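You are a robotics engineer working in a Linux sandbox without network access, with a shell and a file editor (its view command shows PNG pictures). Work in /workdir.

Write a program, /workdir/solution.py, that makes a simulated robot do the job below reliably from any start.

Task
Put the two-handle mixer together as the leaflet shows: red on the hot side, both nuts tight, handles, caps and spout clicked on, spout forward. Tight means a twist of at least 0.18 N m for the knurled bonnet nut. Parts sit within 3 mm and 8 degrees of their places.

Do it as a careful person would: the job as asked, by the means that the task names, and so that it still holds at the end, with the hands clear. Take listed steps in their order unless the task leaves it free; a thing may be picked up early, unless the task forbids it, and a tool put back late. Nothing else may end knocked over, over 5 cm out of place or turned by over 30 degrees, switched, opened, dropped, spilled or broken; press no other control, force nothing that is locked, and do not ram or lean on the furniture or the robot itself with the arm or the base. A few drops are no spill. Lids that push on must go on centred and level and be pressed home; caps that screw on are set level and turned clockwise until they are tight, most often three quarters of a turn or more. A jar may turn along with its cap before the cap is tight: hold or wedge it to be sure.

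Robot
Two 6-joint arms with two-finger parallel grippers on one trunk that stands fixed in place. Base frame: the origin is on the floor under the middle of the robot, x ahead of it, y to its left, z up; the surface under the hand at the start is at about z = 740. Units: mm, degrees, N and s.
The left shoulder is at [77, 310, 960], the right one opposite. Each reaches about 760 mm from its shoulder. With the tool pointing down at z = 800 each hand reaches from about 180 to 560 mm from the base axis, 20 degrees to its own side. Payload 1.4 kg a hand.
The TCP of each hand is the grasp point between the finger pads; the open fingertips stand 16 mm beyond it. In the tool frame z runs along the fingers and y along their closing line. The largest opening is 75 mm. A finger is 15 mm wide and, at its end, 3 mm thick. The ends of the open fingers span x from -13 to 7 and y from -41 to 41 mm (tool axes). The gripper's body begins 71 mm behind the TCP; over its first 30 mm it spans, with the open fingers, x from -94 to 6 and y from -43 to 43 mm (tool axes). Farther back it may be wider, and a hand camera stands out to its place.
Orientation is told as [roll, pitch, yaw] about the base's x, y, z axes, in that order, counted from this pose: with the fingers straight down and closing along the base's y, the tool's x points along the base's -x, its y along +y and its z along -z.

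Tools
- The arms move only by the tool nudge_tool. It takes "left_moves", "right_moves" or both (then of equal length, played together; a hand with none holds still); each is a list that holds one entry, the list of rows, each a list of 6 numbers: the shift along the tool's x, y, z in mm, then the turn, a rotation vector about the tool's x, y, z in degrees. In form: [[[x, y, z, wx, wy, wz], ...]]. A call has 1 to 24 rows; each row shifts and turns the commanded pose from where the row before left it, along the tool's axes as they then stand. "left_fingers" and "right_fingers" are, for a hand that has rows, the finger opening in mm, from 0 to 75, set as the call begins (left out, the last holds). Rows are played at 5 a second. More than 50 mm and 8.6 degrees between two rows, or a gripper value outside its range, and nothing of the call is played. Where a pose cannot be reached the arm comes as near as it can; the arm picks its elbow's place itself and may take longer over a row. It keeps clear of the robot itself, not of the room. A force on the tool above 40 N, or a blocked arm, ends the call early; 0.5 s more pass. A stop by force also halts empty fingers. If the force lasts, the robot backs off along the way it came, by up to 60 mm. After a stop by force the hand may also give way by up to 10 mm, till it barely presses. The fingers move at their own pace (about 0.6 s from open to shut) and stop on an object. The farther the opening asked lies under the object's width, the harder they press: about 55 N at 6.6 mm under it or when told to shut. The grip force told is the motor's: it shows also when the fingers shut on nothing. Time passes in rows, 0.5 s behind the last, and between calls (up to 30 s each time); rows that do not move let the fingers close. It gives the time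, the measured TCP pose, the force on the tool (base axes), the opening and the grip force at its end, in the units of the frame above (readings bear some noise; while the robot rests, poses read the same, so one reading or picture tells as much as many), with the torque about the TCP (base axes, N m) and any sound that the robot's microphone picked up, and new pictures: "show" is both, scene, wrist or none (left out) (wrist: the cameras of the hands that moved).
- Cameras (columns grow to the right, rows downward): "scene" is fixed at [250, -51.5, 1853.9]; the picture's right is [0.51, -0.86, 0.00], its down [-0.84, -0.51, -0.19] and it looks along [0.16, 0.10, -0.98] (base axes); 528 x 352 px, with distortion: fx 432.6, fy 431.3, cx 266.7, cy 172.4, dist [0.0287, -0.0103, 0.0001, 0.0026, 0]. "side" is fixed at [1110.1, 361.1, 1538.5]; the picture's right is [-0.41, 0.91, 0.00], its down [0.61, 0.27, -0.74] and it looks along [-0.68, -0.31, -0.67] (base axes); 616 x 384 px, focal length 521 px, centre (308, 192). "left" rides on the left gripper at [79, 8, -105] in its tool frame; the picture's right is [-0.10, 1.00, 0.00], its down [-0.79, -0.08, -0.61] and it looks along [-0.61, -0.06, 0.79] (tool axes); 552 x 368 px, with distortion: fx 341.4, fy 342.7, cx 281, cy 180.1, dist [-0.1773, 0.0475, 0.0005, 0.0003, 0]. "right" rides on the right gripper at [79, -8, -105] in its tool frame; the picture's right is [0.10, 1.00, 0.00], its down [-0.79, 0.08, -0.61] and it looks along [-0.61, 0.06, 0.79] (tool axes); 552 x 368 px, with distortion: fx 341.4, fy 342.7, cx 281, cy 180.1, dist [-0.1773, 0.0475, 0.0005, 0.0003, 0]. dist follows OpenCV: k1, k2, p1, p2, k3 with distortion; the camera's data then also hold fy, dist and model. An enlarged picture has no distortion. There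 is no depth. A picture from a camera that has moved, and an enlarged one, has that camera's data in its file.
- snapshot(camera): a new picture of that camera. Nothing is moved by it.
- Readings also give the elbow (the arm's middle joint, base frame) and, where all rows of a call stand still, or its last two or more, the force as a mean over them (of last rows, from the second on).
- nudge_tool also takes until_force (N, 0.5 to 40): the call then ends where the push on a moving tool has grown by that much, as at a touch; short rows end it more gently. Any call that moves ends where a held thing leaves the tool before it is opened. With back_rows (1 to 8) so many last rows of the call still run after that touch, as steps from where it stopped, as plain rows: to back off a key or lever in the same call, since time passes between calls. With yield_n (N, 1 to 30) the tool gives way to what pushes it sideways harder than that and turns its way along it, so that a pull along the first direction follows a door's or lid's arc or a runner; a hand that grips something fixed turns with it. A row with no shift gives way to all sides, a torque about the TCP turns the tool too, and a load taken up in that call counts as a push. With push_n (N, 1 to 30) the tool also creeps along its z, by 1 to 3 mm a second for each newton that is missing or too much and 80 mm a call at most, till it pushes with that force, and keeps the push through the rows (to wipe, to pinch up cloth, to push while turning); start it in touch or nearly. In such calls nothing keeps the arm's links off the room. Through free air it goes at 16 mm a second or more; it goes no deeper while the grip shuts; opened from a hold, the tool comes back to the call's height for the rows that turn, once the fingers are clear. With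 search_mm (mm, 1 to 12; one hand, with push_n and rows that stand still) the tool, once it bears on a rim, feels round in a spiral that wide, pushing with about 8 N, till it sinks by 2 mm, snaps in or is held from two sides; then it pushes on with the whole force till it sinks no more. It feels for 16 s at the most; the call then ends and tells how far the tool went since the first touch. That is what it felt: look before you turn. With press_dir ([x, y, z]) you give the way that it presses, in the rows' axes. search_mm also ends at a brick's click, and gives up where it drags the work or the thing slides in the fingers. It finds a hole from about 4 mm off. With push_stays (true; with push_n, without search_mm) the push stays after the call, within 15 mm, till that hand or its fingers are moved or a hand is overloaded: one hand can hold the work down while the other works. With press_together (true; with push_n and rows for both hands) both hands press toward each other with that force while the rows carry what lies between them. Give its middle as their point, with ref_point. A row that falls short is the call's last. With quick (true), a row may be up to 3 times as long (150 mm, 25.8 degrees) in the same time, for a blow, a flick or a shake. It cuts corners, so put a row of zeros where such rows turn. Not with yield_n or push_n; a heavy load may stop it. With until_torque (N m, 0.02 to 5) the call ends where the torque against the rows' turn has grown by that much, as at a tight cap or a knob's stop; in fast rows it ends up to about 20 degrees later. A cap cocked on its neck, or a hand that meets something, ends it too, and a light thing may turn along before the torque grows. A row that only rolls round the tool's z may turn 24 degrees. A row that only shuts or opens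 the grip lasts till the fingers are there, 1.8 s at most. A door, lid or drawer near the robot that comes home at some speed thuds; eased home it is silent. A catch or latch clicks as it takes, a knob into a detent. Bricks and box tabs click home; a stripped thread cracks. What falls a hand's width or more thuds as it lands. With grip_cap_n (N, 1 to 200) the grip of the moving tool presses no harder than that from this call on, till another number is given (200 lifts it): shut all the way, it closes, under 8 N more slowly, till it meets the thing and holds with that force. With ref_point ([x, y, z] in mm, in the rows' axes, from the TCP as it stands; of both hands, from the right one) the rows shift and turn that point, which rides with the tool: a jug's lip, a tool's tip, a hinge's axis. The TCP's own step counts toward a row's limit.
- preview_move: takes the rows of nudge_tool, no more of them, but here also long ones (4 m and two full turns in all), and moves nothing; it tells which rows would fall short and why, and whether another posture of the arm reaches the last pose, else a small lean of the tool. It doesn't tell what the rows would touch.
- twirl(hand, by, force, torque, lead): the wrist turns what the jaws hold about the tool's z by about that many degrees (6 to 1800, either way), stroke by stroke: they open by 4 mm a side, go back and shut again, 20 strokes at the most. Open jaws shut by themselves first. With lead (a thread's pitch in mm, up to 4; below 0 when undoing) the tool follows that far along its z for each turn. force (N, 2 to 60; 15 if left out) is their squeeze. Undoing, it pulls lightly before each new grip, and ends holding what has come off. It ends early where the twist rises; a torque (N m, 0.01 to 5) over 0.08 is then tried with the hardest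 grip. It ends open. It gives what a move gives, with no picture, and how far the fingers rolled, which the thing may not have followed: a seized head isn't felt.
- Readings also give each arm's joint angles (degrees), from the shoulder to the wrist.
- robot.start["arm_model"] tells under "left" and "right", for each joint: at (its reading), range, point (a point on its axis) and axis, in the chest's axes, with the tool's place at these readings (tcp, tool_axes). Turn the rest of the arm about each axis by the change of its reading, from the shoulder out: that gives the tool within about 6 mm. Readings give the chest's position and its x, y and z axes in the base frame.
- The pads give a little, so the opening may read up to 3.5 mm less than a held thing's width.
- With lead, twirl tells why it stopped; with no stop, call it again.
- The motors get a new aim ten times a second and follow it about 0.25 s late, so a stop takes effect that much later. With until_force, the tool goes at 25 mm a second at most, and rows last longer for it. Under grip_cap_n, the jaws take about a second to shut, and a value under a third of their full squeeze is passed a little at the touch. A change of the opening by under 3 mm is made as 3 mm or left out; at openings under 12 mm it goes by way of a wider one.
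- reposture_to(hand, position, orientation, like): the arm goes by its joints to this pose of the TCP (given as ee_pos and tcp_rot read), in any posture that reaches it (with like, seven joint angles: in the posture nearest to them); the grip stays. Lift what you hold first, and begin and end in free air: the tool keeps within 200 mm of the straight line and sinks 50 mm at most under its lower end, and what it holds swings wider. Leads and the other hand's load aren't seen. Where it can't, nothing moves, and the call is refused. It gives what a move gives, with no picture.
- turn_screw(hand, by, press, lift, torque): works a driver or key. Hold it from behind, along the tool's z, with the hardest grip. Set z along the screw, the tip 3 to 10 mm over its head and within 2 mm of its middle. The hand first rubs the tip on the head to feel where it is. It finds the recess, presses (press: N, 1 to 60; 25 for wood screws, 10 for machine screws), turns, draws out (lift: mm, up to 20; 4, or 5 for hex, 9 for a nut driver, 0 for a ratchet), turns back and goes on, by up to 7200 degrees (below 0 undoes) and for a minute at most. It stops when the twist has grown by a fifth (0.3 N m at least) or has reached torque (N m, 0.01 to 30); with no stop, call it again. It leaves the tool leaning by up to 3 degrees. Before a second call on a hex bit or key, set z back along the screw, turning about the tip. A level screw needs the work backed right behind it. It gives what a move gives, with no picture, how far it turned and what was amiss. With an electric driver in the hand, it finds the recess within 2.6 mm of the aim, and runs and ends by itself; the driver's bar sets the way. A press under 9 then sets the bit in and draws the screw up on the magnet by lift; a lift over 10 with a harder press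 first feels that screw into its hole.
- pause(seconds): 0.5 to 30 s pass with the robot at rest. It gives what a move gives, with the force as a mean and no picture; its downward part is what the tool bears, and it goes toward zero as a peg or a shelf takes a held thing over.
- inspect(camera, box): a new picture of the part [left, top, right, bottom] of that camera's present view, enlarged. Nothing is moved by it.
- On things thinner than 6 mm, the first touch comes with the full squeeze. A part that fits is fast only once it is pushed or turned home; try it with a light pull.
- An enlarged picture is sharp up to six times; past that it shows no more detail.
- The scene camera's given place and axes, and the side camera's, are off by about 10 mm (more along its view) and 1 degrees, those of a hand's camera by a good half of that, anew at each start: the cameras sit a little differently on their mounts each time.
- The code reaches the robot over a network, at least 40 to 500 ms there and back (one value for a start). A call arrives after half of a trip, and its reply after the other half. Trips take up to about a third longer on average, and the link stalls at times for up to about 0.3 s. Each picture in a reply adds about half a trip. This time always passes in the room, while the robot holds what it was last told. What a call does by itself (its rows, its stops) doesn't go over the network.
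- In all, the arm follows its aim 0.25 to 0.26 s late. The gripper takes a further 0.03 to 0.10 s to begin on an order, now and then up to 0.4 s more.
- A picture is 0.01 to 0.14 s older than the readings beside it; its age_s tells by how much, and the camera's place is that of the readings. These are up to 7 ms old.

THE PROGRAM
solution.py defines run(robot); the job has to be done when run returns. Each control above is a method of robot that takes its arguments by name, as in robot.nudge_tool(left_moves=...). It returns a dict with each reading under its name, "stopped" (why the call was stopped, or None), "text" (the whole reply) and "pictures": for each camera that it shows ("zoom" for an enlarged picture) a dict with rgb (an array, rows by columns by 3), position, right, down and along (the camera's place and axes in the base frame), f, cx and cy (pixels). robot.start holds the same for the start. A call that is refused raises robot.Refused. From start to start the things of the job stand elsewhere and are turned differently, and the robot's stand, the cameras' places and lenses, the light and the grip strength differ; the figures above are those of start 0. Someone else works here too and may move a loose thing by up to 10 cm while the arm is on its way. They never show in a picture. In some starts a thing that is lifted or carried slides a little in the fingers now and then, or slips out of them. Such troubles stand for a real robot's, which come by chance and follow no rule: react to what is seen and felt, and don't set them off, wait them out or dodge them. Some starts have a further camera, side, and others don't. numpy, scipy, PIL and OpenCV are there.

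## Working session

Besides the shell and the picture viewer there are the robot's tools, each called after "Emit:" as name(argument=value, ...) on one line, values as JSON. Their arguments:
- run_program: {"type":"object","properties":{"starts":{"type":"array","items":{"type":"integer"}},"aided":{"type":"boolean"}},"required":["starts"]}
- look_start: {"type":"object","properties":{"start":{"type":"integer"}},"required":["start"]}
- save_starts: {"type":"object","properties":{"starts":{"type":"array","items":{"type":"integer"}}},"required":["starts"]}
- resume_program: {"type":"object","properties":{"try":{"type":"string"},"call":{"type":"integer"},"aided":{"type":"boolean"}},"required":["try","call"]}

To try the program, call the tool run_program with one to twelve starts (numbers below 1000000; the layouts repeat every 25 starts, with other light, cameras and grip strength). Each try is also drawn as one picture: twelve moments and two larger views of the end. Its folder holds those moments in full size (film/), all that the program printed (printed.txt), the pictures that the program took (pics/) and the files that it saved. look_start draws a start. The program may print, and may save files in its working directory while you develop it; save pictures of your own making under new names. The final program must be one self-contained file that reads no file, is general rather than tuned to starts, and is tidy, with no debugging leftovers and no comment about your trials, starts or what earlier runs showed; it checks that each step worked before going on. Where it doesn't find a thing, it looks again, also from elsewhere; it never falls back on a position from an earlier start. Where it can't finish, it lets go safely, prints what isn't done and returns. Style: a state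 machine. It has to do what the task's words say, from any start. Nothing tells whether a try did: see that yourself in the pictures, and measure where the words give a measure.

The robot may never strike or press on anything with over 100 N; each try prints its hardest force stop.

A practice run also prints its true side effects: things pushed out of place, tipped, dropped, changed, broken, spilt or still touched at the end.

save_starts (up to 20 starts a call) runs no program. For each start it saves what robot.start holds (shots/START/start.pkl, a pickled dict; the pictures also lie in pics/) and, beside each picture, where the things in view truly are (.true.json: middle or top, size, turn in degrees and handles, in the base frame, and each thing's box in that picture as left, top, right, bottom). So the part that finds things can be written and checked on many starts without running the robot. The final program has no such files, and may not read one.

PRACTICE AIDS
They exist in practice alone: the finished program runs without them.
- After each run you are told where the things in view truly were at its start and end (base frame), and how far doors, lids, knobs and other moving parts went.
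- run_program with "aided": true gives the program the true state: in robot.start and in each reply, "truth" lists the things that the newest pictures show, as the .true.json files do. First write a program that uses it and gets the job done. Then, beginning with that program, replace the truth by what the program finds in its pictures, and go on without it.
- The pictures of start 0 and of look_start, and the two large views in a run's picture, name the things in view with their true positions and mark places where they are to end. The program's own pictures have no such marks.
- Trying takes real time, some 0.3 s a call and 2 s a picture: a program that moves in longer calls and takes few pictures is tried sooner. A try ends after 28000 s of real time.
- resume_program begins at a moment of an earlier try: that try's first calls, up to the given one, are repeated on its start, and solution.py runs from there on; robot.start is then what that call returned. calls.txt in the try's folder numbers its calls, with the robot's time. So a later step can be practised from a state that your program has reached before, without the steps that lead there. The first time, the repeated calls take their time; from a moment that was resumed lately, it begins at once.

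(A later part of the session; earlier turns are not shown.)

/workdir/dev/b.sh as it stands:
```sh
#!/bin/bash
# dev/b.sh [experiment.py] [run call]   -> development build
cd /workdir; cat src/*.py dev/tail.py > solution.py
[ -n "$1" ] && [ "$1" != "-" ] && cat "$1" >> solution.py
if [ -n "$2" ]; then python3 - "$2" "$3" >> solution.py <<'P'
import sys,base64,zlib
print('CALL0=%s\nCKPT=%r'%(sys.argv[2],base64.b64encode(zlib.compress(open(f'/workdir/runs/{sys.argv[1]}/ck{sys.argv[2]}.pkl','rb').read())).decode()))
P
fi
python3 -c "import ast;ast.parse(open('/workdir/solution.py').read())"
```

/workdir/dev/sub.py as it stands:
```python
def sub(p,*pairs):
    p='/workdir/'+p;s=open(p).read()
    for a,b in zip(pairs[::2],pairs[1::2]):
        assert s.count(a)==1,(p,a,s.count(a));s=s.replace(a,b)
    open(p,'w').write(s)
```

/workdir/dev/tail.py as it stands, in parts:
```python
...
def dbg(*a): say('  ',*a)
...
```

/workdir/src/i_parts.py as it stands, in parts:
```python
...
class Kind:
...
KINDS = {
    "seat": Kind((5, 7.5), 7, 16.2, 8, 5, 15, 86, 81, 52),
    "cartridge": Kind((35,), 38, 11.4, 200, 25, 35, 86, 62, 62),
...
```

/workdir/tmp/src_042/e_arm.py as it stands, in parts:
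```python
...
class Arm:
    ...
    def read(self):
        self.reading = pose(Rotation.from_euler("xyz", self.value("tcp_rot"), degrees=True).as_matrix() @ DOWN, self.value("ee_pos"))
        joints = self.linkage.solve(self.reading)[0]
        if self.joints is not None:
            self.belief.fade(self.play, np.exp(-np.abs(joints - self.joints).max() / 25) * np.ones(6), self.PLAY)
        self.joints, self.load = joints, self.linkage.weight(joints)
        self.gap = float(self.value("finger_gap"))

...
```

```bash
cd /workdir; python3 - <<'E'
exec(open('dev/sub.py').read())
sub('src/i_parts.py','"seat": Kind((5, 7.5)','"seat": Kind((5.5, 7.5)')
E
cat src/a_geometry.py src/c_vision.py src/d_belief.py
```

```text
"""Puts the two-handle mixer together in the order of its leaflet.

The arms are soft and their readings are degrees off, so the work goes by sight: edge models of
the parts are fitted to the pictures, and one Kalman filter holds the arms' errors, the cameras'
mounts and the places of all things. The body is first drawn near and turned to face the robot,
where both hands can work on it from above. Units: mm, degrees, N, N m.
"""
import itertools
import math
from collections import Counter, defaultdict
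from contextlib import suppress
from dataclasses import dataclass
from functools import cache, cached_property, partial

import cv2
import numpy as np
from scipy.spatial import ConvexHull
from scipy.spatial.transform import Rotation

TABLE = 740.0
SIDES = {"left": 1, "right": -1}
UPRIGHT = 30.0    # the tilt up to which a part counts as standing


# ---------------------------------------------------------------- geometry

DOWN = np.diag([-1.0, 1.0, -1.0])
UP = np.array([0.0, 0.0, 1.0])


def rot(vector):
    x, y, z = np.radians(vector)
    angle = math.sqrt(x * x + y * y + z * z) + 1e-12
    K = np.array([[0, -z, y], [z, 0, -x], [-y, x, 0]]) / angle
    return np.eye(3) + math.sin(angle) * K + (1 - math.cos(angle)) * K @ K


def rotvec(R):
    return np.degrees(Rotation.from_matrix(R).as_rotvec())


def pose(R, place):
    T = np.eye(4)
    T[:3, :3], T[:3, 3] = R, place
    return T


def shift(x=0.0, y=0.0, z=0.0):
    return pose(np.eye(3), (x, y, z))


def flat(x, y, z, yaw=0.0):
    return pose(rot((0, 0, yaw)), (x, y, z))


def twist(v):
    return pose(rot(v[3:]), v[:3])


def untwist(T):
    return np.r_[T[:3, 3], rotvec(T[:3, :3])]


def inverse(T):
    return pose(T[:3, :3].T, -T[:3, :3].T @ T[:3, 3])


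def apply(T, points):
    return np.asarray(points, float) @ T[:3, :3].T + T[:3, 3]


def length(v):
    return np.linalg.norm(v, axis=-1)


def unit(v):
    return v / np.maximum(length(v)[..., None], 1e-9)


def wrap(angle):
    return (angle + 180) % 360 - 180


def bearing(v):
    return math.degrees(math.atan2(v[1], v[0]))


def tilt(T):
    return math.degrees(math.acos(np.clip(T[2, 2], -1, 1)))


def aim(yaw, lean):
    """A hand's orientation: fingers down, tipped forward by lean, and turned to face yaw."""
    return rot((0, 0, yaw)) @ rot((0, -lean, 0)) @ DOWN


def between(A, B, step, turn):
    """The poses on the straight way from A to B, without A."""
    move = untwist(inverse(A) @ B)
    count = math.ceil(max(length(move[:3]) / step, length(move[3:]) / turn, 1e-6))
    return [A @ twist(move * (i + 1) / count) for i in range(count)]


class Linkage:
    """One arm's joints as its motors read them."""

    REST = np.array([0, 0, 90, 90, 90, 0.0])
    LOW = np.array([-148, -88, 2, -88, 2, -118.0])
    HIGH = np.array([173, 118, 175, 88, 178, 118.0])
    STIFFNESS = np.radians([80, 80, 80, 10, 10, 10])
    MASSES = np.array([1.4, 1.0, 0.45, 0.4, 0.7])

    def __init__(self, side, height):
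        self.side = side
        self.foot = np.array([60, 300 * side, height])
        self.pivots = self.foot + [[0, 0, 0], [20, 0, 0], [20, 0, 264], [265, 0, 324], [265, 0, 250], [265, 0, 250]]
        self.axes = np.array([[0, 0, -side], [0, 1, 0], [0, 1, 0], [0, 1, 0], [side, 0, 0], [0, 0, side]], float)
        self.tool = pose(DOWN, self.foot + [221, 0, 83.7])

    def forward(self, joints):
        """The tool's pose, and each joint's pivot and axis."""
        T, pivots, axes = np.eye(4), [], []
        for pivot, axis, angle in zip(self.pivots, self.axes, joints - self.REST):
            pivots.append(apply(T, pivot))
            axes.append(T[:3, :3] @ axis)
            R = rot(axis * angle)
            T = T @ pose(R, pivot - R @ pivot)
        return T @ self.tool, np.array(pivots), np.array(axes)

    def solve(self, T):
        """The joints for a pose, and by how much (mm or degrees) they stay inside their limits."""
        R = T[:3, :3]
        wrist = T[:3, 3] - 166.3 * R[:, 2] - 44 * R[:, 0] - self.foot
        swing = bearing(wrist)
        local = rot((0, 0, -swing)) @ R
        sway = math.degrees(math.asin(np.clip(local[1, 2], -1, 1)))
        lean = math.degrees(math.atan2(local[0, 2], -local[2, 2]))
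        out = math.hypot(*wrist[:2]) - 20 - 74 * math.sin(math.radians(lean))
        up = wrist[2] + 74 * math.cos(math.radians(lean))
        upper, fore = 264.0, math.hypot(245, 60)
        spare = upper + fore - math.hypot(out, up)
        span = np.clip(math.hypot(out, up), 20, upper + fore - 1e-6)
        elbow = math.degrees(math.acos((span**2 - upper**2 - fore**2) / (2 * upper * fore))) + bearing((245, 60))
        shoulder = 90 - bearing((out, up)) - math.degrees(math.acos((upper**2 + span**2 - fore**2) / (2 * upper * span)))
        roll = bearing(((rot((0, -lean, 0)) @ rot((sway, 0, 0))).T @ local @ DOWN)[:, 0])
        joints = np.array([-self.side * swing, shoulder, elbow, 180 - lean - shoulder - elbow,
                           90 + self.side * sway, self.side * roll])
        return joints, min(spare, (joints - self.LOW).min(), (self.HIGH - joints).min())

    def weight(self, joints):
        """The torque that the arm's own weight puts on each joint."""
        T, pivots, axes = self.forward(joints)
        middles = np.array([pivots[1:3].mean(0), pivots[2:4].mean(0), pivots[3], pivots[4], apply(T, (-40, 0, -100))])
        moments = np.cross(middles - pivots[:, None], -9.81e-3 * self.MASSES[:, None] * UP)
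        return (np.einsum("jkc,jc->jk", moments, axes) * np.triu(np.ones((6, 5)), -1)).sum(1)

    def jacobian(self, joints, point):
        """Joint torques for each unit of force at a point and of torque."""
        _, pivots, axes = self.forward(joints)
        return np.c_[np.cross(axes, point - pivots) / 1000, axes]


# ---------------------------------------------------------------- fitting shapes to pictures


def sample(image, pixels):
    pixels = pixels.astype(np.float32)
    return cv2.remap(image, pixels[..., 0], pixels[..., 1], cv2.INTER_LINEAR)


def edge_grain(image):
    """The way the edges run at each pixel, as cosine and sine of twice their angle."""
    gx, gy = (cv2.Sobel(image, cv2.CV_32F, *order, scale=1 / 8) for order in ((1, 0), (0, 1)))
    xx, yy, xy = (gx * gx).sum(2), (gy * gy).sum(2), (gx * gy).sum(2)
    peak = cv2.dilate(xx + yy, np.ones((3, 3))) + 25
    return np.dstack([(xx - yy) / peak, 2 * xy / peak])


class Picture:
    def __init__(self, data, camera):
        self.camera = camera
        self.image = cv2.GaussianBlur(np.asarray(data["rgb"], np.float32), (0, 0), 0.7)
        self.size = np.array(self.image.shape[1::-1])
        self.focal = np.array([data["f"], data.get("fy", data["f"])])
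        self.centre = np.array([data["cx"], data["cy"]])
        self.lens = np.array(data.get("dist", np.zeros(5)), float)
        self.grains = {}

    def project(self, points):
        """The pixels of points given in the camera's frame."""
        ray = points[..., :2] / np.maximum(points[..., 2:], 1.0)
        ray = ray / np.maximum(1, length(ray)[..., None] / 1.5)
        x, y = ray[..., 0], ray[..., 1]
        r2, (k1, k2, p1, p2, _) = x * x + y * y, self.lens
        scale = 1 + k1 * r2 + k2 * r2 * r2
        bent = np.stack([x * scale + 2 * p1 * x * y + p2 * (r2 + 2 * x * x),
                         y * scale + p1 * (r2 + 2 * y * y) + 2 * p2 * x * y], -1)
        return bent * self.focal + self.centre

    def shows(self, points, border=3):
        pixels = self.project(points)
        return (points[..., 2] > 20) & (pixels > border).all(-1) & (pixels < self.size - 1 - border).all(-1)

    def grain(self, blur):
        if not self.grains:
            self.grains[0] = edge_grain(self.image)
        if blur not in self.grains:
            self.grains[blur] = cv2.GaussianBlur(self.grains[0], (0, 0), blur) * math.hypot(1, blur)
        return self.grains[blur]


class Outline:
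    """What a picture should show of a shape at pose T (in the camera's frame), behind the blockers."""

    def __init__(self, picture, shape, T, blockers):
        eye = inverse(T)[:3, 3]
        points, along, trust = shape.contour(eye)
        seen = picture.shows(apply(T, points)) & (trust > 0)
        seen[seen] = ~shape.hides(points[seen], eye)
        for other, place in blockers:
            back = inverse(place)
            seen[seen] = ~other.hides(apply(back @ T, points[seen]), back[:3, 3], -0.4)
        self.points, self.trust = points[seen], trust[seen]
        spots = apply(T, self.points)
        self.pixels = picture.project(spots)
        way = unit(picture.project(apply(T, self.points + 0.1 * along[seen])) - self.pixels)
        self.normals = np.c_[-way[:, 1], way[:, 0]]
        self.grain = np.c_[self.normals[:, 0] ** 2 - self.normals[:, 1] ** 2, 2 * self.normals.prod(1)]
        motions = np.concatenate([np.tile(np.eye(3), (len(spots), 1, 1)), np.radians(np.cross(np.eye(3), self.points[:, None]))], 1)
        self.flow = (picture.project(spots[:, None] + 0.01 * motions @ T[:3, :3].T) - self.pixels[:, None]) * 100
        self.enough = len(spots) >= 14

    def agreement(self, picture, count):
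        """How well the picture's edges run along the outline, which gains nothing by shrinking below count points."""
        if not self.enough:
            return 0.0
        return float((sample(picture.grain(0), self.pixels[None])[0] * self.grain).sum() / max(len(self.points), 0.9 * count))


@dataclass
class Fit:
    T: np.ndarray          # the thing in the camera's frame
    weight: np.ndarray     # how firmly the edges fix each small motion of it
    pull: np.ndarray       # which way they would still draw it
    score: float

    def doubt(self, shape, picture):
        """The errors that tenths of a millimetre in the shape's sizes cause, mostly in distance and in tilt toward the camera."""
        middle, radius = shape.ball
        sight = middle - inverse(self.T)[:3, 3]
        axes = np.linalg.svd(sight[None])[2][1:] * 0.6 / radius
        errors = np.r_[[[*(0.2 * sight / radius), 0, 0, 0]], np.c_[np.cross(middle, axes), np.degrees(axes)]]
        return errors.T @ errors + np.eye(6) * max(0.08, 0.25 * length(sight) / picture.focal[0]) ** 2


def refine(picture, shape, T, expected, firmness, blockers, count):
    """Draws a pose onto the nearest edges, held by the expected pose, in which count edge points show."""
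    for reach in (3, 2, 2):
        outline = Outline(picture, shape, T, blockers)
        if not outline.enough:
            return Fit(T, np.zeros((6, 6)), np.zeros(6), 0.0)
        steps = np.arange(-reach - 1, reach + 1.1, 0.5)
        colours = sample(picture.image, outline.pixels[:, None] + outline.normals[:, None] * steps[:, None])
        change = length(colours[:, 2:] - colours[:, :-2])
        before, here, after = change[:, :-2], change[:, 1:-1], change[:, 2:]
        offsets = steps[2:-2] + 0.25 * (before - after) / np.minimum(before - 2 * here + after, -1e-3)
        strength = ((here >= before) & (here > after)) * here**3 / (here**2 + 64) / (here.max(1, keepdims=True) + 1e-3)
        A = np.einsum("nkc,nc->nk", outline.flow, outline.normals)
        move, rows, home = np.zeros(6), np.arange(len(A)), untwist(inverse(T) @ expected)
        for width in (0.6 * reach, 0.4 * reach, 0.3 * reach, 0.5):
            weights = strength / (1 + ((offsets - (A @ move)[:, None]) / width) ** 2) ** 2
            best = weights.argmax(1)
            weights = weights[rows, best] * outline.trust
            weight, pull = A.T @ (A * weights[:, None]), A.T @ (weights * offsets[rows, best])
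            move = np.linalg.solve(weight + firmness, pull + firmness @ home)
        T = T @ twist(move)
    return Fit(T, weight, pull - weight @ move, Outline(picture, shape, T, blockers).agreement(picture, count))


def locate(picture, shape, expected, spread, blockers=(), count=1200):
    """The pose that best explains the picture's edges, searched within the covariance spread."""
    outline = Outline(picture, shape, expected, blockers)
    if not outline.enough:
        return Fit(expected, np.zeros((6, 6)), np.zeros(6), 0.0)
    rng, firmness = np.random.default_rng(0), np.linalg.inv(spread)
    some = rng.permutation(len(outline.points))[:220]
    points, grain = outline.points[some].astype(np.float32), outline.grain[some].astype(np.float32)
    root = np.linalg.cholesky(spread)
    flow = np.swapaxes(outline.flow[some], 1, 2).reshape(-1, 6) @ root
    values, axes = np.linalg.eigh(flow.T @ flow / len(some))
    pixels, root = np.sqrt(np.maximum(values, 1e-9)), root @ axes
    guesses, span = np.r_[np.zeros((1, 6)), rng.normal(size=(count, 6)) * 1.2], pixels.max() / 4
    while True:
        moves = guesses @ root.T
        turns = expected[:3, :3] @ Rotation.from_rotvec(np.radians(moves[:, 3:])).as_matrix()
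        spots = points @ np.swapaxes(turns, 1, 2).astype(np.float32) + apply(expected, moves[:, :3])[:, None].astype(np.float32)
        blur = max(b for b in (0, 1, 2, 3, 4, 6) if b <= span * 0.8)
        scores = (sample(picture.grain(blur), picture.project(spots)) * grain).sum(2).mean(1) - 0.004 * (guesses**2).sum(1)
        best = []
        for i in np.argsort(-scores)[:300]:
            if len(best) < 24 and (not best or length((guesses[best] - guesses[i]) * pixels).min() > max(span * 0.7, 1.5)):
                best.append(i)
        guesses = guesses[best]
        if span < 1:
            break
        parents = guesses[(rng.random(count) ** 2 * len(best)).astype(int)]
        guesses = np.r_[guesses, parents + rng.normal(size=(count, 6)) * np.minimum(span / pixels, 0.6)]
        span *= 0.6

    def worth(fit):
        off = untwist(inverse(expected) @ fit.T)
        return fit.score - 0.004 * off @ firmness @ off

    starts = [expected] + [expected @ twist(root @ guess) for guess in guesses[:3]]
    return max((refine(picture, shape, T, expected, firmness, blockers, len(outline.points)) for T in starts), key=worth)


# ---------------------------------------------------------------- what is known, and how well


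def about(point, sigmas, axes=np.eye(3)):
    """The covariance of a pose that errs by sigmas at some point of it, along and about some axes."""
    lever = np.kron(np.eye(2), axes)
    lever[:3, 3:] = np.radians(np.cross(np.eye(3), point)) @ axes
    return lever @ np.diag(np.square(sigmas)) @ lever.T


class Belief:
    """A Kalman filter over the small errors of all frames."""

    def __init__(self):
        self.mean, self.cov = np.zeros(0), np.zeros((0, 0))

    def add(self, sigmas):
        slots = np.arange(len(sigmas)) + len(self.mean)
        self.mean, self.cov = np.r_[self.mean, np.zeros(len(sigmas))], np.pad(self.cov, (0, len(sigmas)))
        self.loosen(slots, sigmas)
        return slots

    def loosen(self, slots, errors):
        """Adds errors, given as standard deviations or as a covariance."""
        self.cov[np.ix_(slots, slots)] += errors if np.ndim(errors) == 2 else np.diag(np.square(errors))

    def save(self):
        return self.mean.copy(), self.cov.copy()

    def restore(self, saved):
        self.mean, self.cov = saved[0].copy(), saved[1].copy()

    def fade(self, slots, keep, sigmas):
        """Lets errors be partly forgotten and drawn anew."""
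        self.mean[slots] *= keep
        self.cov[slots] *= np.reshape(keep, (-1, 1))
        self.cov[:, slots] *= keep
        self.loosen(slots, np.sqrt(1 - np.square(keep)) * sigmas)

    def relation(self, a, b, state=None):
        """Frame b as seen from frame a (None: the room), and how that changes with the state."""
        state = self.mean if state is None else state
        A, B = np.eye(4) if a is None else a.at(state), b.at(state)
        T = inverse(A) @ B
        slope = np.zeros((6, len(state)))
        of_a, of_b = set() if a is None else a.depends(), b.depends()
        for slot in of_a ^ of_b:
            nudged = state.copy()
            nudged[slot] += 0.01
            D = inverse(T) @ (inverse(a.at(nudged)) @ B if slot in of_a else inverse(A) @ b.at(nudged))
            slope[:, slot] = np.r_[D[:3, 3], np.degrees([D[2, 1] - D[1, 2], D[0, 2] - D[2, 0], D[1, 0] - D[0, 1]]) / 2] * 100
        return T, slope

    def spread(self, a, b):
        T, slope = self.relation(a, b)
        return T, slope @ self.cov @ slope.T

    def surprise(self, a, b, fit, doubt):
        """The squared distance, in standard deviations, of a fit from what was believed."""
        T, spread = self.spread(a, b)
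        spread = spread + doubt
        pull = fit.pull - fit.weight @ untwist(inverse(fit.T) @ T)
        move = np.linalg.solve(fit.weight + np.linalg.inv(spread), pull)
        return float(move @ np.linalg.solve(spread, move))

    def update(self, a, b, fit, doubt):
        soften = np.linalg.inv(np.eye(6) + fit.weight @ doubt)
        weight, pull, state = soften @ fit.weight, soften @ fit.pull, self.mean
        for _ in range(4):
            T, slope = self.relation(a, b, state)
            off = untwist(inverse(fit.T) @ T) - slope @ (state - self.mean)
            gain = self.cov @ slope.T @ np.linalg.inv(np.eye(6) + weight @ slope @ self.cov @ slope.T)
            last, state = state, self.mean + gain @ (pull - weight @ off)
            if np.abs(state - last).max() < 0.5:
                break
        self.mean = state
        self.cov = self.cov - gain @ weight @ slope @ self.cov
        self.cov = (self.cov + self.cov.T) / 2


class Frame:
    """A pose that rides on a parent frame (None: the room), with six errors in the belief."""

    def __init__(self, belief, parent, base, sigmas):
        self.belief, self.parent, self.base = belief, parent, base
        self.slots = belief.add(sigmas)

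    def at(self, state):
        local = self.base @ twist(state[self.slots])
        return local if self.parent is None else self.parent.at(state) @ local

    def depends(self):
        return set(self.slots) | (set() if self.parent is None else self.parent.depends())

    @property
    def T(self):
        return self.at(self.belief.mean)

    @property
    def local(self):
        return self.base @ twist(self.belief.mean[self.slots])

    def put(self, parent, base, errors):
        """Forgets the old pose."""
        self.parent, self.base = parent, base
        self.belief.fade(self.slots, np.zeros(6), np.zeros(6))
        self.loosen(errors)

    def loosen(self, errors):
        self.belief.loosen(self.slots, errors)

    def hand_over(self, parent, sigmas):
        """Makes the frame ride on another parent from where it is now."""
        belief = self.belief
        self.base, slope = belief.relation(parent, self)
        change = np.eye(len(belief.mean))
        change[self.slots] = slope
        self.parent, belief.mean[self.slots], belief.cov = parent, 0, change @ belief.cov @ change.T
        self.loosen(sigmas)


class Thing(Frame):
    def __init__(self, belief, name, shape, base, sigmas):
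        super().__init__(belief, None, base, sigmas)
        self.name, self.shape = name, shape

    @property
    def skin(self):
        return apply(self.T, self.shape.skin)

    def slid(self, size):
        """The errors of a thing that may have slid over the table; one that lies may also have rolled round."""
        T = self.T
        return about(self.shape.ball[0], [size, size, 0, 0, 0, size * (tilt(T) > UPRIGHT)], T[:3, :3].T)
```

```bash
cd /workdir; cat src/gs_search.py src/h_body.py; grep -n "dbg" src/*.py | wc -l
```

```text
# ---------------------------------------------------------------- finding a part that has fallen

# The tilts at which each kind of part comes to rest.
RESTS = {"seat": [0, 90], "cartridge": [0, 84], "nut": [0, 90, 180], "bell": [0, 95, 180], "handle": [0, 40, 86, 180],
         "cap": [0, 62, 90, 180], "spout": [90], "rod": [88]}


class Searcher:
    """Finds a part that may lie any way up, on the table or on the mixer."""

    def __init__(self, surveyor, name, near):
        self.surveyor, self.bench, self.name, self.near = surveyor, surveyor.bench, name, near[:2]
        self.kind, self.shape = kind_of(name), SHAPES[kind_of(name)]
        self.standing = [self.bench.things.pop(name).T] if name in self.bench.things else []
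        self.level = min(self.shape.ball[0][2], 12) + 3

    def errors(self, T, size):
        return about(self.shape.ball[0], [size, size, 3, 8, 8, 8], T[:3, :3].T) + 0.05 * np.eye(6)

    def evidence(self, pictures):
        """A plan of where something stands out from its ground that is neither a known thing nor was there before."""
        plan, eye = Plan(pictures, self.level).image, pictures[0].camera.T[:3, 3]
        ground = cv2.resize(cv2.medianBlur(plan[::2, ::2].astype(np.uint8), 41), plan.shape[1::-1])
        changed = ramp(length(plan - Plan(self.surveyor.before.get(self.name, pictures), self.level).image), 20, 50)
        weight = (0.3 + 0.7 * changed) * cv2.erode((plan != 128).any(2).astype(np.uint8), np.ones((9, 9)))

        def shadow(*pieces):
            mask = np.zeros(EXTENT, np.uint8)
            for points in pieces:
                spots = eye + (points - eye) * (TABLE + self.level - eye[2]) / np.minimum(points[:, 2:] - eye[2], -20)
                cv2.fillConvexPoly(mask, cv2.convexHull((spots[:, :2] - CORNER)[:, ::-1].astype(np.int32)), 1)
            return cv2.dilate(mask, np.ones((5, 5))) > 0

        for thing in self.bench.things.values():
            skin = thing.skin[thing.skin[:, 2] > TABLE + 10] if thing.name in SOCKETS else thing.skin
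            weight *= np.where(shadow(skin), changed * (thing.name not in STEPS), 1)
        for arm in self.bench.arms.values():
            weight[shadow(*apply(arm.T, hand_shape(75, arm.side).faces[:-12]))] = 0
        return ramp(length(plan - ground), 25, 60) * weight

    def resting(self, R, place, eye):
        """The part's pose, turned by R, if its middle shows at a place of the plan."""
        spot, middle = np.r_[place, TABLE + self.level], self.shape.ball[0]
        rise = -((self.shape.skin - middle) @ R.T)[:, 2].min()
        for height in TABLE + np.array([49.5, 35.5, TRAY_FLOOR, 0]):
            there = eye + (spot - eye) * (height + rise - eye[2]) / (spot[2] - eye[2])
            if self.surveyor.footing(there[:2], 0)[0] >= height:
                return pose(R, there - R @ middle)

    def matches(self, pictures):
        """Where the part's shape, resting in some way, covers the evidence: (score, place, turn), the best first."""
        evidence = cv2.resize(self.evidence(pictures).astype(np.float32), None, fx=0.5, fy=0.5, interpolation=cv2.INTER_AREA)
        grid = np.moveaxis(np.indices(evidence.shape), 0, -1) * 2 + CORNER
        far = np.min([length(grid - place) for place in [self.near] + [T[:2, 3] for T in self.standing]], 0)
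        turns = [rot((0, 0, yaw)) @ rot((0, tip, 0)) @ rot((0, 0, spin)) for tip in RESTS[self.kind]
                 for yaw in range(0, 360, 15 if tip % 180 else 360) for spin in ((0, 180) if self.kind == "spout" else (0,))]
        found = []
        for R in turns:
            cover = np.zeros((91, 91), np.float32)
            cover[tuple(((self.shape.skin - self.shape.ball[0]) @ R[:2].T / 2).round().astype(int).T + 45)] = 1
            cover = cv2.morphologyEx(cover, cv2.MORPH_CLOSE, np.ones((3, 3)))
            rim = cv2.dilate(cover, np.ones((7, 7))) - cover
            score = cv2.filter2D(evidence, -1, cover / cover.sum() - 0.5 * rim / rim.sum()) / (1 + (far / 400) ** 2) + 0.2 * (far < 15)
            found += [(value, 2 * place - CORNER, R) for value, place in Plan.peaks(score, 0.05)[:4]]
        return sorted(found, key=lambda match: -match[0])

    def guesses(self, pictures):
        """For each of the likeliest places, the poses that fit the pictures' edges there."""
        camera, groups = pictures[0].camera, []
        back, (middle, radius) = inverse(camera.T), self.shape.ball
        for score, place, R in self.matches(pictures):
            group = next((group for group in groups if length(group[0][1] - place) < radius + 5), None)
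            if group:
                group.append((score, place, R))
            else:
                groups.append([(score, place, R)])
        ranked = []
        for group in groups[:5]:
            turns = [(place, R) for _, place, R in group[:20]] + [(group[0][1], rot((0, tip, 0))) for tip in RESTS[self.kind] if tip % 180 == 0]
            fits = []
            for place, R in turns:
                T = self.resting(R, place, camera.T[:3, 3])
                picture = min(pictures, key=lambda picture: length(picture.project(apply(back @ T, middle)) - picture.size / 2))
                fit = locate(picture, self.shape, back @ T, self.errors(T, 5), count=300)
                fits.append((fit.score, camera.T @ fit.T))
            poses = []
            for _, T in sorted(fits, key=lambda fit: -fit[0]):
                if all(length(T[:3, 2] - other[:3, 2]) > 0.4 or length(T[:3, 3] - other[:3, 3]) > 8 for other in poses):
                    poses.append(T)
            poses = poses[:7] + [T for T in poses[7:] if abs(T[2, 2]) > 0.95]
            ranked.append((max(fit[0] for fit in fits) + 0.4 * group[0][0], poses))
            dbg('guess', group[0][1], '%.2f %.2f' % (group[0][0], max(fit[0] for fit in fits)), [round(tilt(T)) for T in poses])
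        return [poses for _, poses in sorted(ranked, key=lambda entry: -entry[0])[:3]]

    def examine(self, poses, least):
        """Looks at a place with all cameras; enters the part in the pose that fits best, if that scores least. Gives its score."""
        bench, belief = self.bench, self.bench.belief
        points = np.concatenate([apply(T, self.shape.skin) for T in poses])
        bench.park_both()
        pictures = [bench.scene.close_up(points)]
        core = apply(poses[0], self.shape.skin[::len(self.shape.skin) // 12])
        watchers = [arm for arm in bench.arms.values() if bench.watch(arm, core, (), range(-120, 61, 15), (10, 20, 0, 30))]
        pictures += [arm.camera.close_up(points, 25) for arm in watchers]
        part = bench.things[self.name] = Thing(belief, self.name, self.shape, poses[0], np.zeros(6))
        before, results = belief.save(), []
        for T in poses:
            part.put(None, T, self.errors(T, 3))
            results.append((bench.see(pictures, part, least=0.2), T, belief.save()))
            belief.restore(before)
        score, part.base, after = max(results, key=lambda result: result[0])
        dbg('examine', [(round(tilt(T)), round(s, 2)) for s, T, _ in results], part.base[:3, 3].round())
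        if score >= least:
            belief.restore(after)
        else:
            del bench.things[self.name]
        return score

    def find(self, on_site):
        """Tries the likely places one by one, the part's own place in the mixer among them."""
        things, tried = self.bench.things, []
        for name in self.surveyor.doubtful & things.keys():
            if kind_of(name) != self.kind and things[name].parent is None:
                del things[name]
        for pictures in self.surveyor.looks():
            places = self.guesses(pictures)
            if not tried:
                for T in self.standing:
                    there = next((poses for poses in places if length(poses[0][:2, 3] - T[:2, 3]) < 20), [])
                    places = [[T] + there] + [poses for poses in places if poses is not there]
                places.insert(0 if length(on_site[0][:2, 3] - self.near) < 20 else len(places), on_site)
            for poses in places:
                tried.append((self.examine(poses, 0.5), poses))
                if self.name in things:
                    return True
            score, poses = max(tried, key=lambda entry: entry[0])
            if score > 0.36 and self.examine(poses, 0.33) >= 0.33:
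                return True
        return False


# ---------------------------------------------------------------- drawing the body near

WORKPLACE = np.array([300.0, 0.0])
FACING = -90.0


def grasp_pose(T, height, yaw, lean):
    """The hand's pose that puts its fingertips on a thing's axis at some height."""
    R = aim(yaw, lean)
    return pose(R, apply(T, (0, 0, height)) - 16 * R[:, 2])


class Hauler:
    """Slides the heavy body over the table, round the loose parts, and turns it to face the robot."""

    def __init__(self, bench):
        self.bench, self.body = bench, bench.things["body"]

    @property
    def place(self):
        T = self.body.T
        return np.array([T[0, 3], T[1, 3], bearing(T[:3, 0])])

    @property
    def ready(self):
        x, y, yaw = self.place
        return 230 < x < 365 and abs(y) < 130 and abs(wrap(yaw - FACING)) < 15

    def crowding(self, places, yaw):
        """For each place, the cost of the body standing there."""
        points = np.concatenate([apply(thing.T, thing.shape.edges[::3, :3]) for thing in self.bench.things.values()
                                 if thing is not self.body and thing.parent is None])
        points = points[points[:, 2] < TABLE + 40, :2]
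        local = np.abs((points - places[:, None]) @ rot((0, 0, yaw))[:2, :2]) - (125, 56)
        gap = (length(local.clip(0)) + local.max(2).clip(None, 0)).min(1)
        return (30 - gap).clip(0) ** 2 / 20

    def plan(self):
        """The way to a place near the robot where there is room to turn, and the angle to turn by."""
        x, y, yaw = self.place
        xs, ys = np.arange(max(x, 340), 244, -10), y + np.arange(-250, 251, 10)
        cost, came = np.abs(ys - y) * 5, []
        turns = [wrap(FACING - yaw)] + ([wrap(FACING - yaw) - 360 * np.sign(wrap(FACING - yaw))] if abs(wrap(FACING - yaw)) > 150 else [])
        best = (np.inf,)
        for row, at in enumerate(xs):
            places = np.c_[np.full(len(ys), at), ys]
            steps = cost + 0.01 * (ys[:, None] - ys) ** 2 + 1e6 * (np.abs(ys[:, None] - ys) > 21)
            came.append(steps.argmin(1))
            cost = steps.min(1) + self.crowding(places, yaw)
            for turn in turns if at < 341 else []:
                sweep = np.max([self.crowding(places, yaw + u * turn) for u in np.linspace(0, 1, 10)], 0)
                total = cost + 3 * sweep + 3 * self.crowding(places, FACING) + 0.02 * length(places - WORKPLACE) ** 2
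                if total.min() < best[0]:
                    best = total.min(), row, total.argmin(), turn
        _, last, column, turn = best
        way = []
        for row in range(last, -1, -1):
            way.insert(0, (xs[row], ys[column], yaw))
            column = came[row][column]
        return np.array(way), turn

    def choose_hold(self, way, holds, height, gap):
        """The best of some (yaw, lean) for either hand to take the body along a way."""
        best, T = (-np.inf, None), self.body.T
        for arm in self.bench.arms.values():
            for yaw, lean in [] if self.bench.carried(arm) else holds:
                hold = grasp_pose(T, height, yaw, lean)
                along = [flat(x, y, TABLE, turned) @ inverse(T) @ hold for x, y, turned in (way[len(way) // 2], way[-1])]
                room = min(arm.room(each) for each in [hold, hold @ shift(z=-40)] + along)
                if room > 8 and FIXTURES.distance(apply(along[-1], hand_shape(gap, arm.side).skin[::9])).min() > 10:
                    clear = self.bench.clearance(arm, [hold, hold @ shift(z=-15)], gap).min()
                    worth = 4 * min(clear, 5) + 0.3 * min(room, 30) - 0.2 * lean - 0.05 * abs(wrap(yaw - arm.facing(T[:3, 3])))
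                    if worth > best[0] and clear > -4:
                        best = worth, (arm, inverse(T) @ hold)
        if best[1] is None:
            raise Trouble("the body is out of reach")
        return best[1]

    def slide(self, arm, way):
        """Takes the gripped body along a way, bearing some of its weight and pushing just as hard as its friction asks."""
        grip, push, stops = inverse(self.body.T) @ arm.T, np.array([0, 0, 5, 0, 0, 0.0]), 0
        for x, y, yaw in way:
            for _ in range(8):
                reply = arm.move(flat(x, y, TABLE, yaw) @ grip, push=push, point=self.body.T[:3, 3] + 30 * UP, step=12)
                behind = np.array([x, y, yaw]) - self.place
                behind[2] = wrap(behind[2])
                push[[0, 1, 5]] += (0.2, 0.2, 0.05) * behind
                stops += bool(reply["stopped"])
                dbg('slide', self.place.round(1), behind.round(1), push.round(2), self.body.T[2, 3].round(1), arm.value('contact_force'), arm.gap)
                if stops > 2 or arm.gap < 20 or length(push[:2]) > 20 or abs(push[5]) > 2.2:
                    return
                if length(behind[:2]) < 7 and abs(behind[2]) < 5:
                    break

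    def shove(self, way, holds, height, gap):
        bench, body = self.bench, self.body
        arm, grip = self.choose_hold(way, holds, height, gap)
        bench.park(bench.other(arm))
        bench.close_in(arm, body, lambda: body.T @ grip, gap)
        arm.stay(4, fingers=0, grip_cap_n=200)
        body.hand_over(arm, np.zeros(6))
        try:
            self.slide(arm, way)
        finally:
            x, y, yaw = self.place
            body.put(None, flat(x, y, TABLE, yaw), [4, 4, 0, 0, 0, 8])
        arm.move(arm.T, rest=2)
        arm.stay(3, fingers=gap)
        arm.move(arm.T @ shift(z=-60))

    def draw_near(self):
        way, turn = self.plan()
        self.shove(way, [(yaw, lean) for yaw in range(-120, 121, 10) for lean in range(0, 46, 8)], 58, 50)

    def square_up(self):
        way, turn = self.plan()
        turn /= math.ceil(abs(turn) / 100 + 1e-6)
        start, end = self.place, way[-1] + (0, 0, turn)
        way = np.linspace(start, end, math.ceil(max(abs(turn) / 6, length(end[:2] - start[:2]) / 10)) + 1)
        self.shove(way, [(start[2] + 180 * k, 0) for k in range(2)], 41, 75)
17
```

```bash
cd /workdir; cat > dev/rel.sh <<'E'
#!/bin/bash
# dev/rel.sh [out]  -> release build
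cd /workdir; out=${1:-solution.py}; cat src/*.py | grep -v '^ *dbg(' > $out
python3 -c "import ast;ast.parse(open('$out').read())"; grep -n "dbg\|open(" $out; python3 -m pyflakes $out 2>/dev/null; wc -l $out
E
chmod +x dev/rel.sh; dev/rel.sh tmp/release.py; awk '{ if (length($0)>140) n++ } END {print n, "lines over 140"}' tmp/release.py; python3 tmp/m2.py 24 2>&1 | tail -3; dev/b.sh -
```

```text
2178 tmp/release.py
6 lines over 140
  grip rod left 0 25 87 35.6 True tilt 0
The mixer is put together.
254.89068341255188 2087
```

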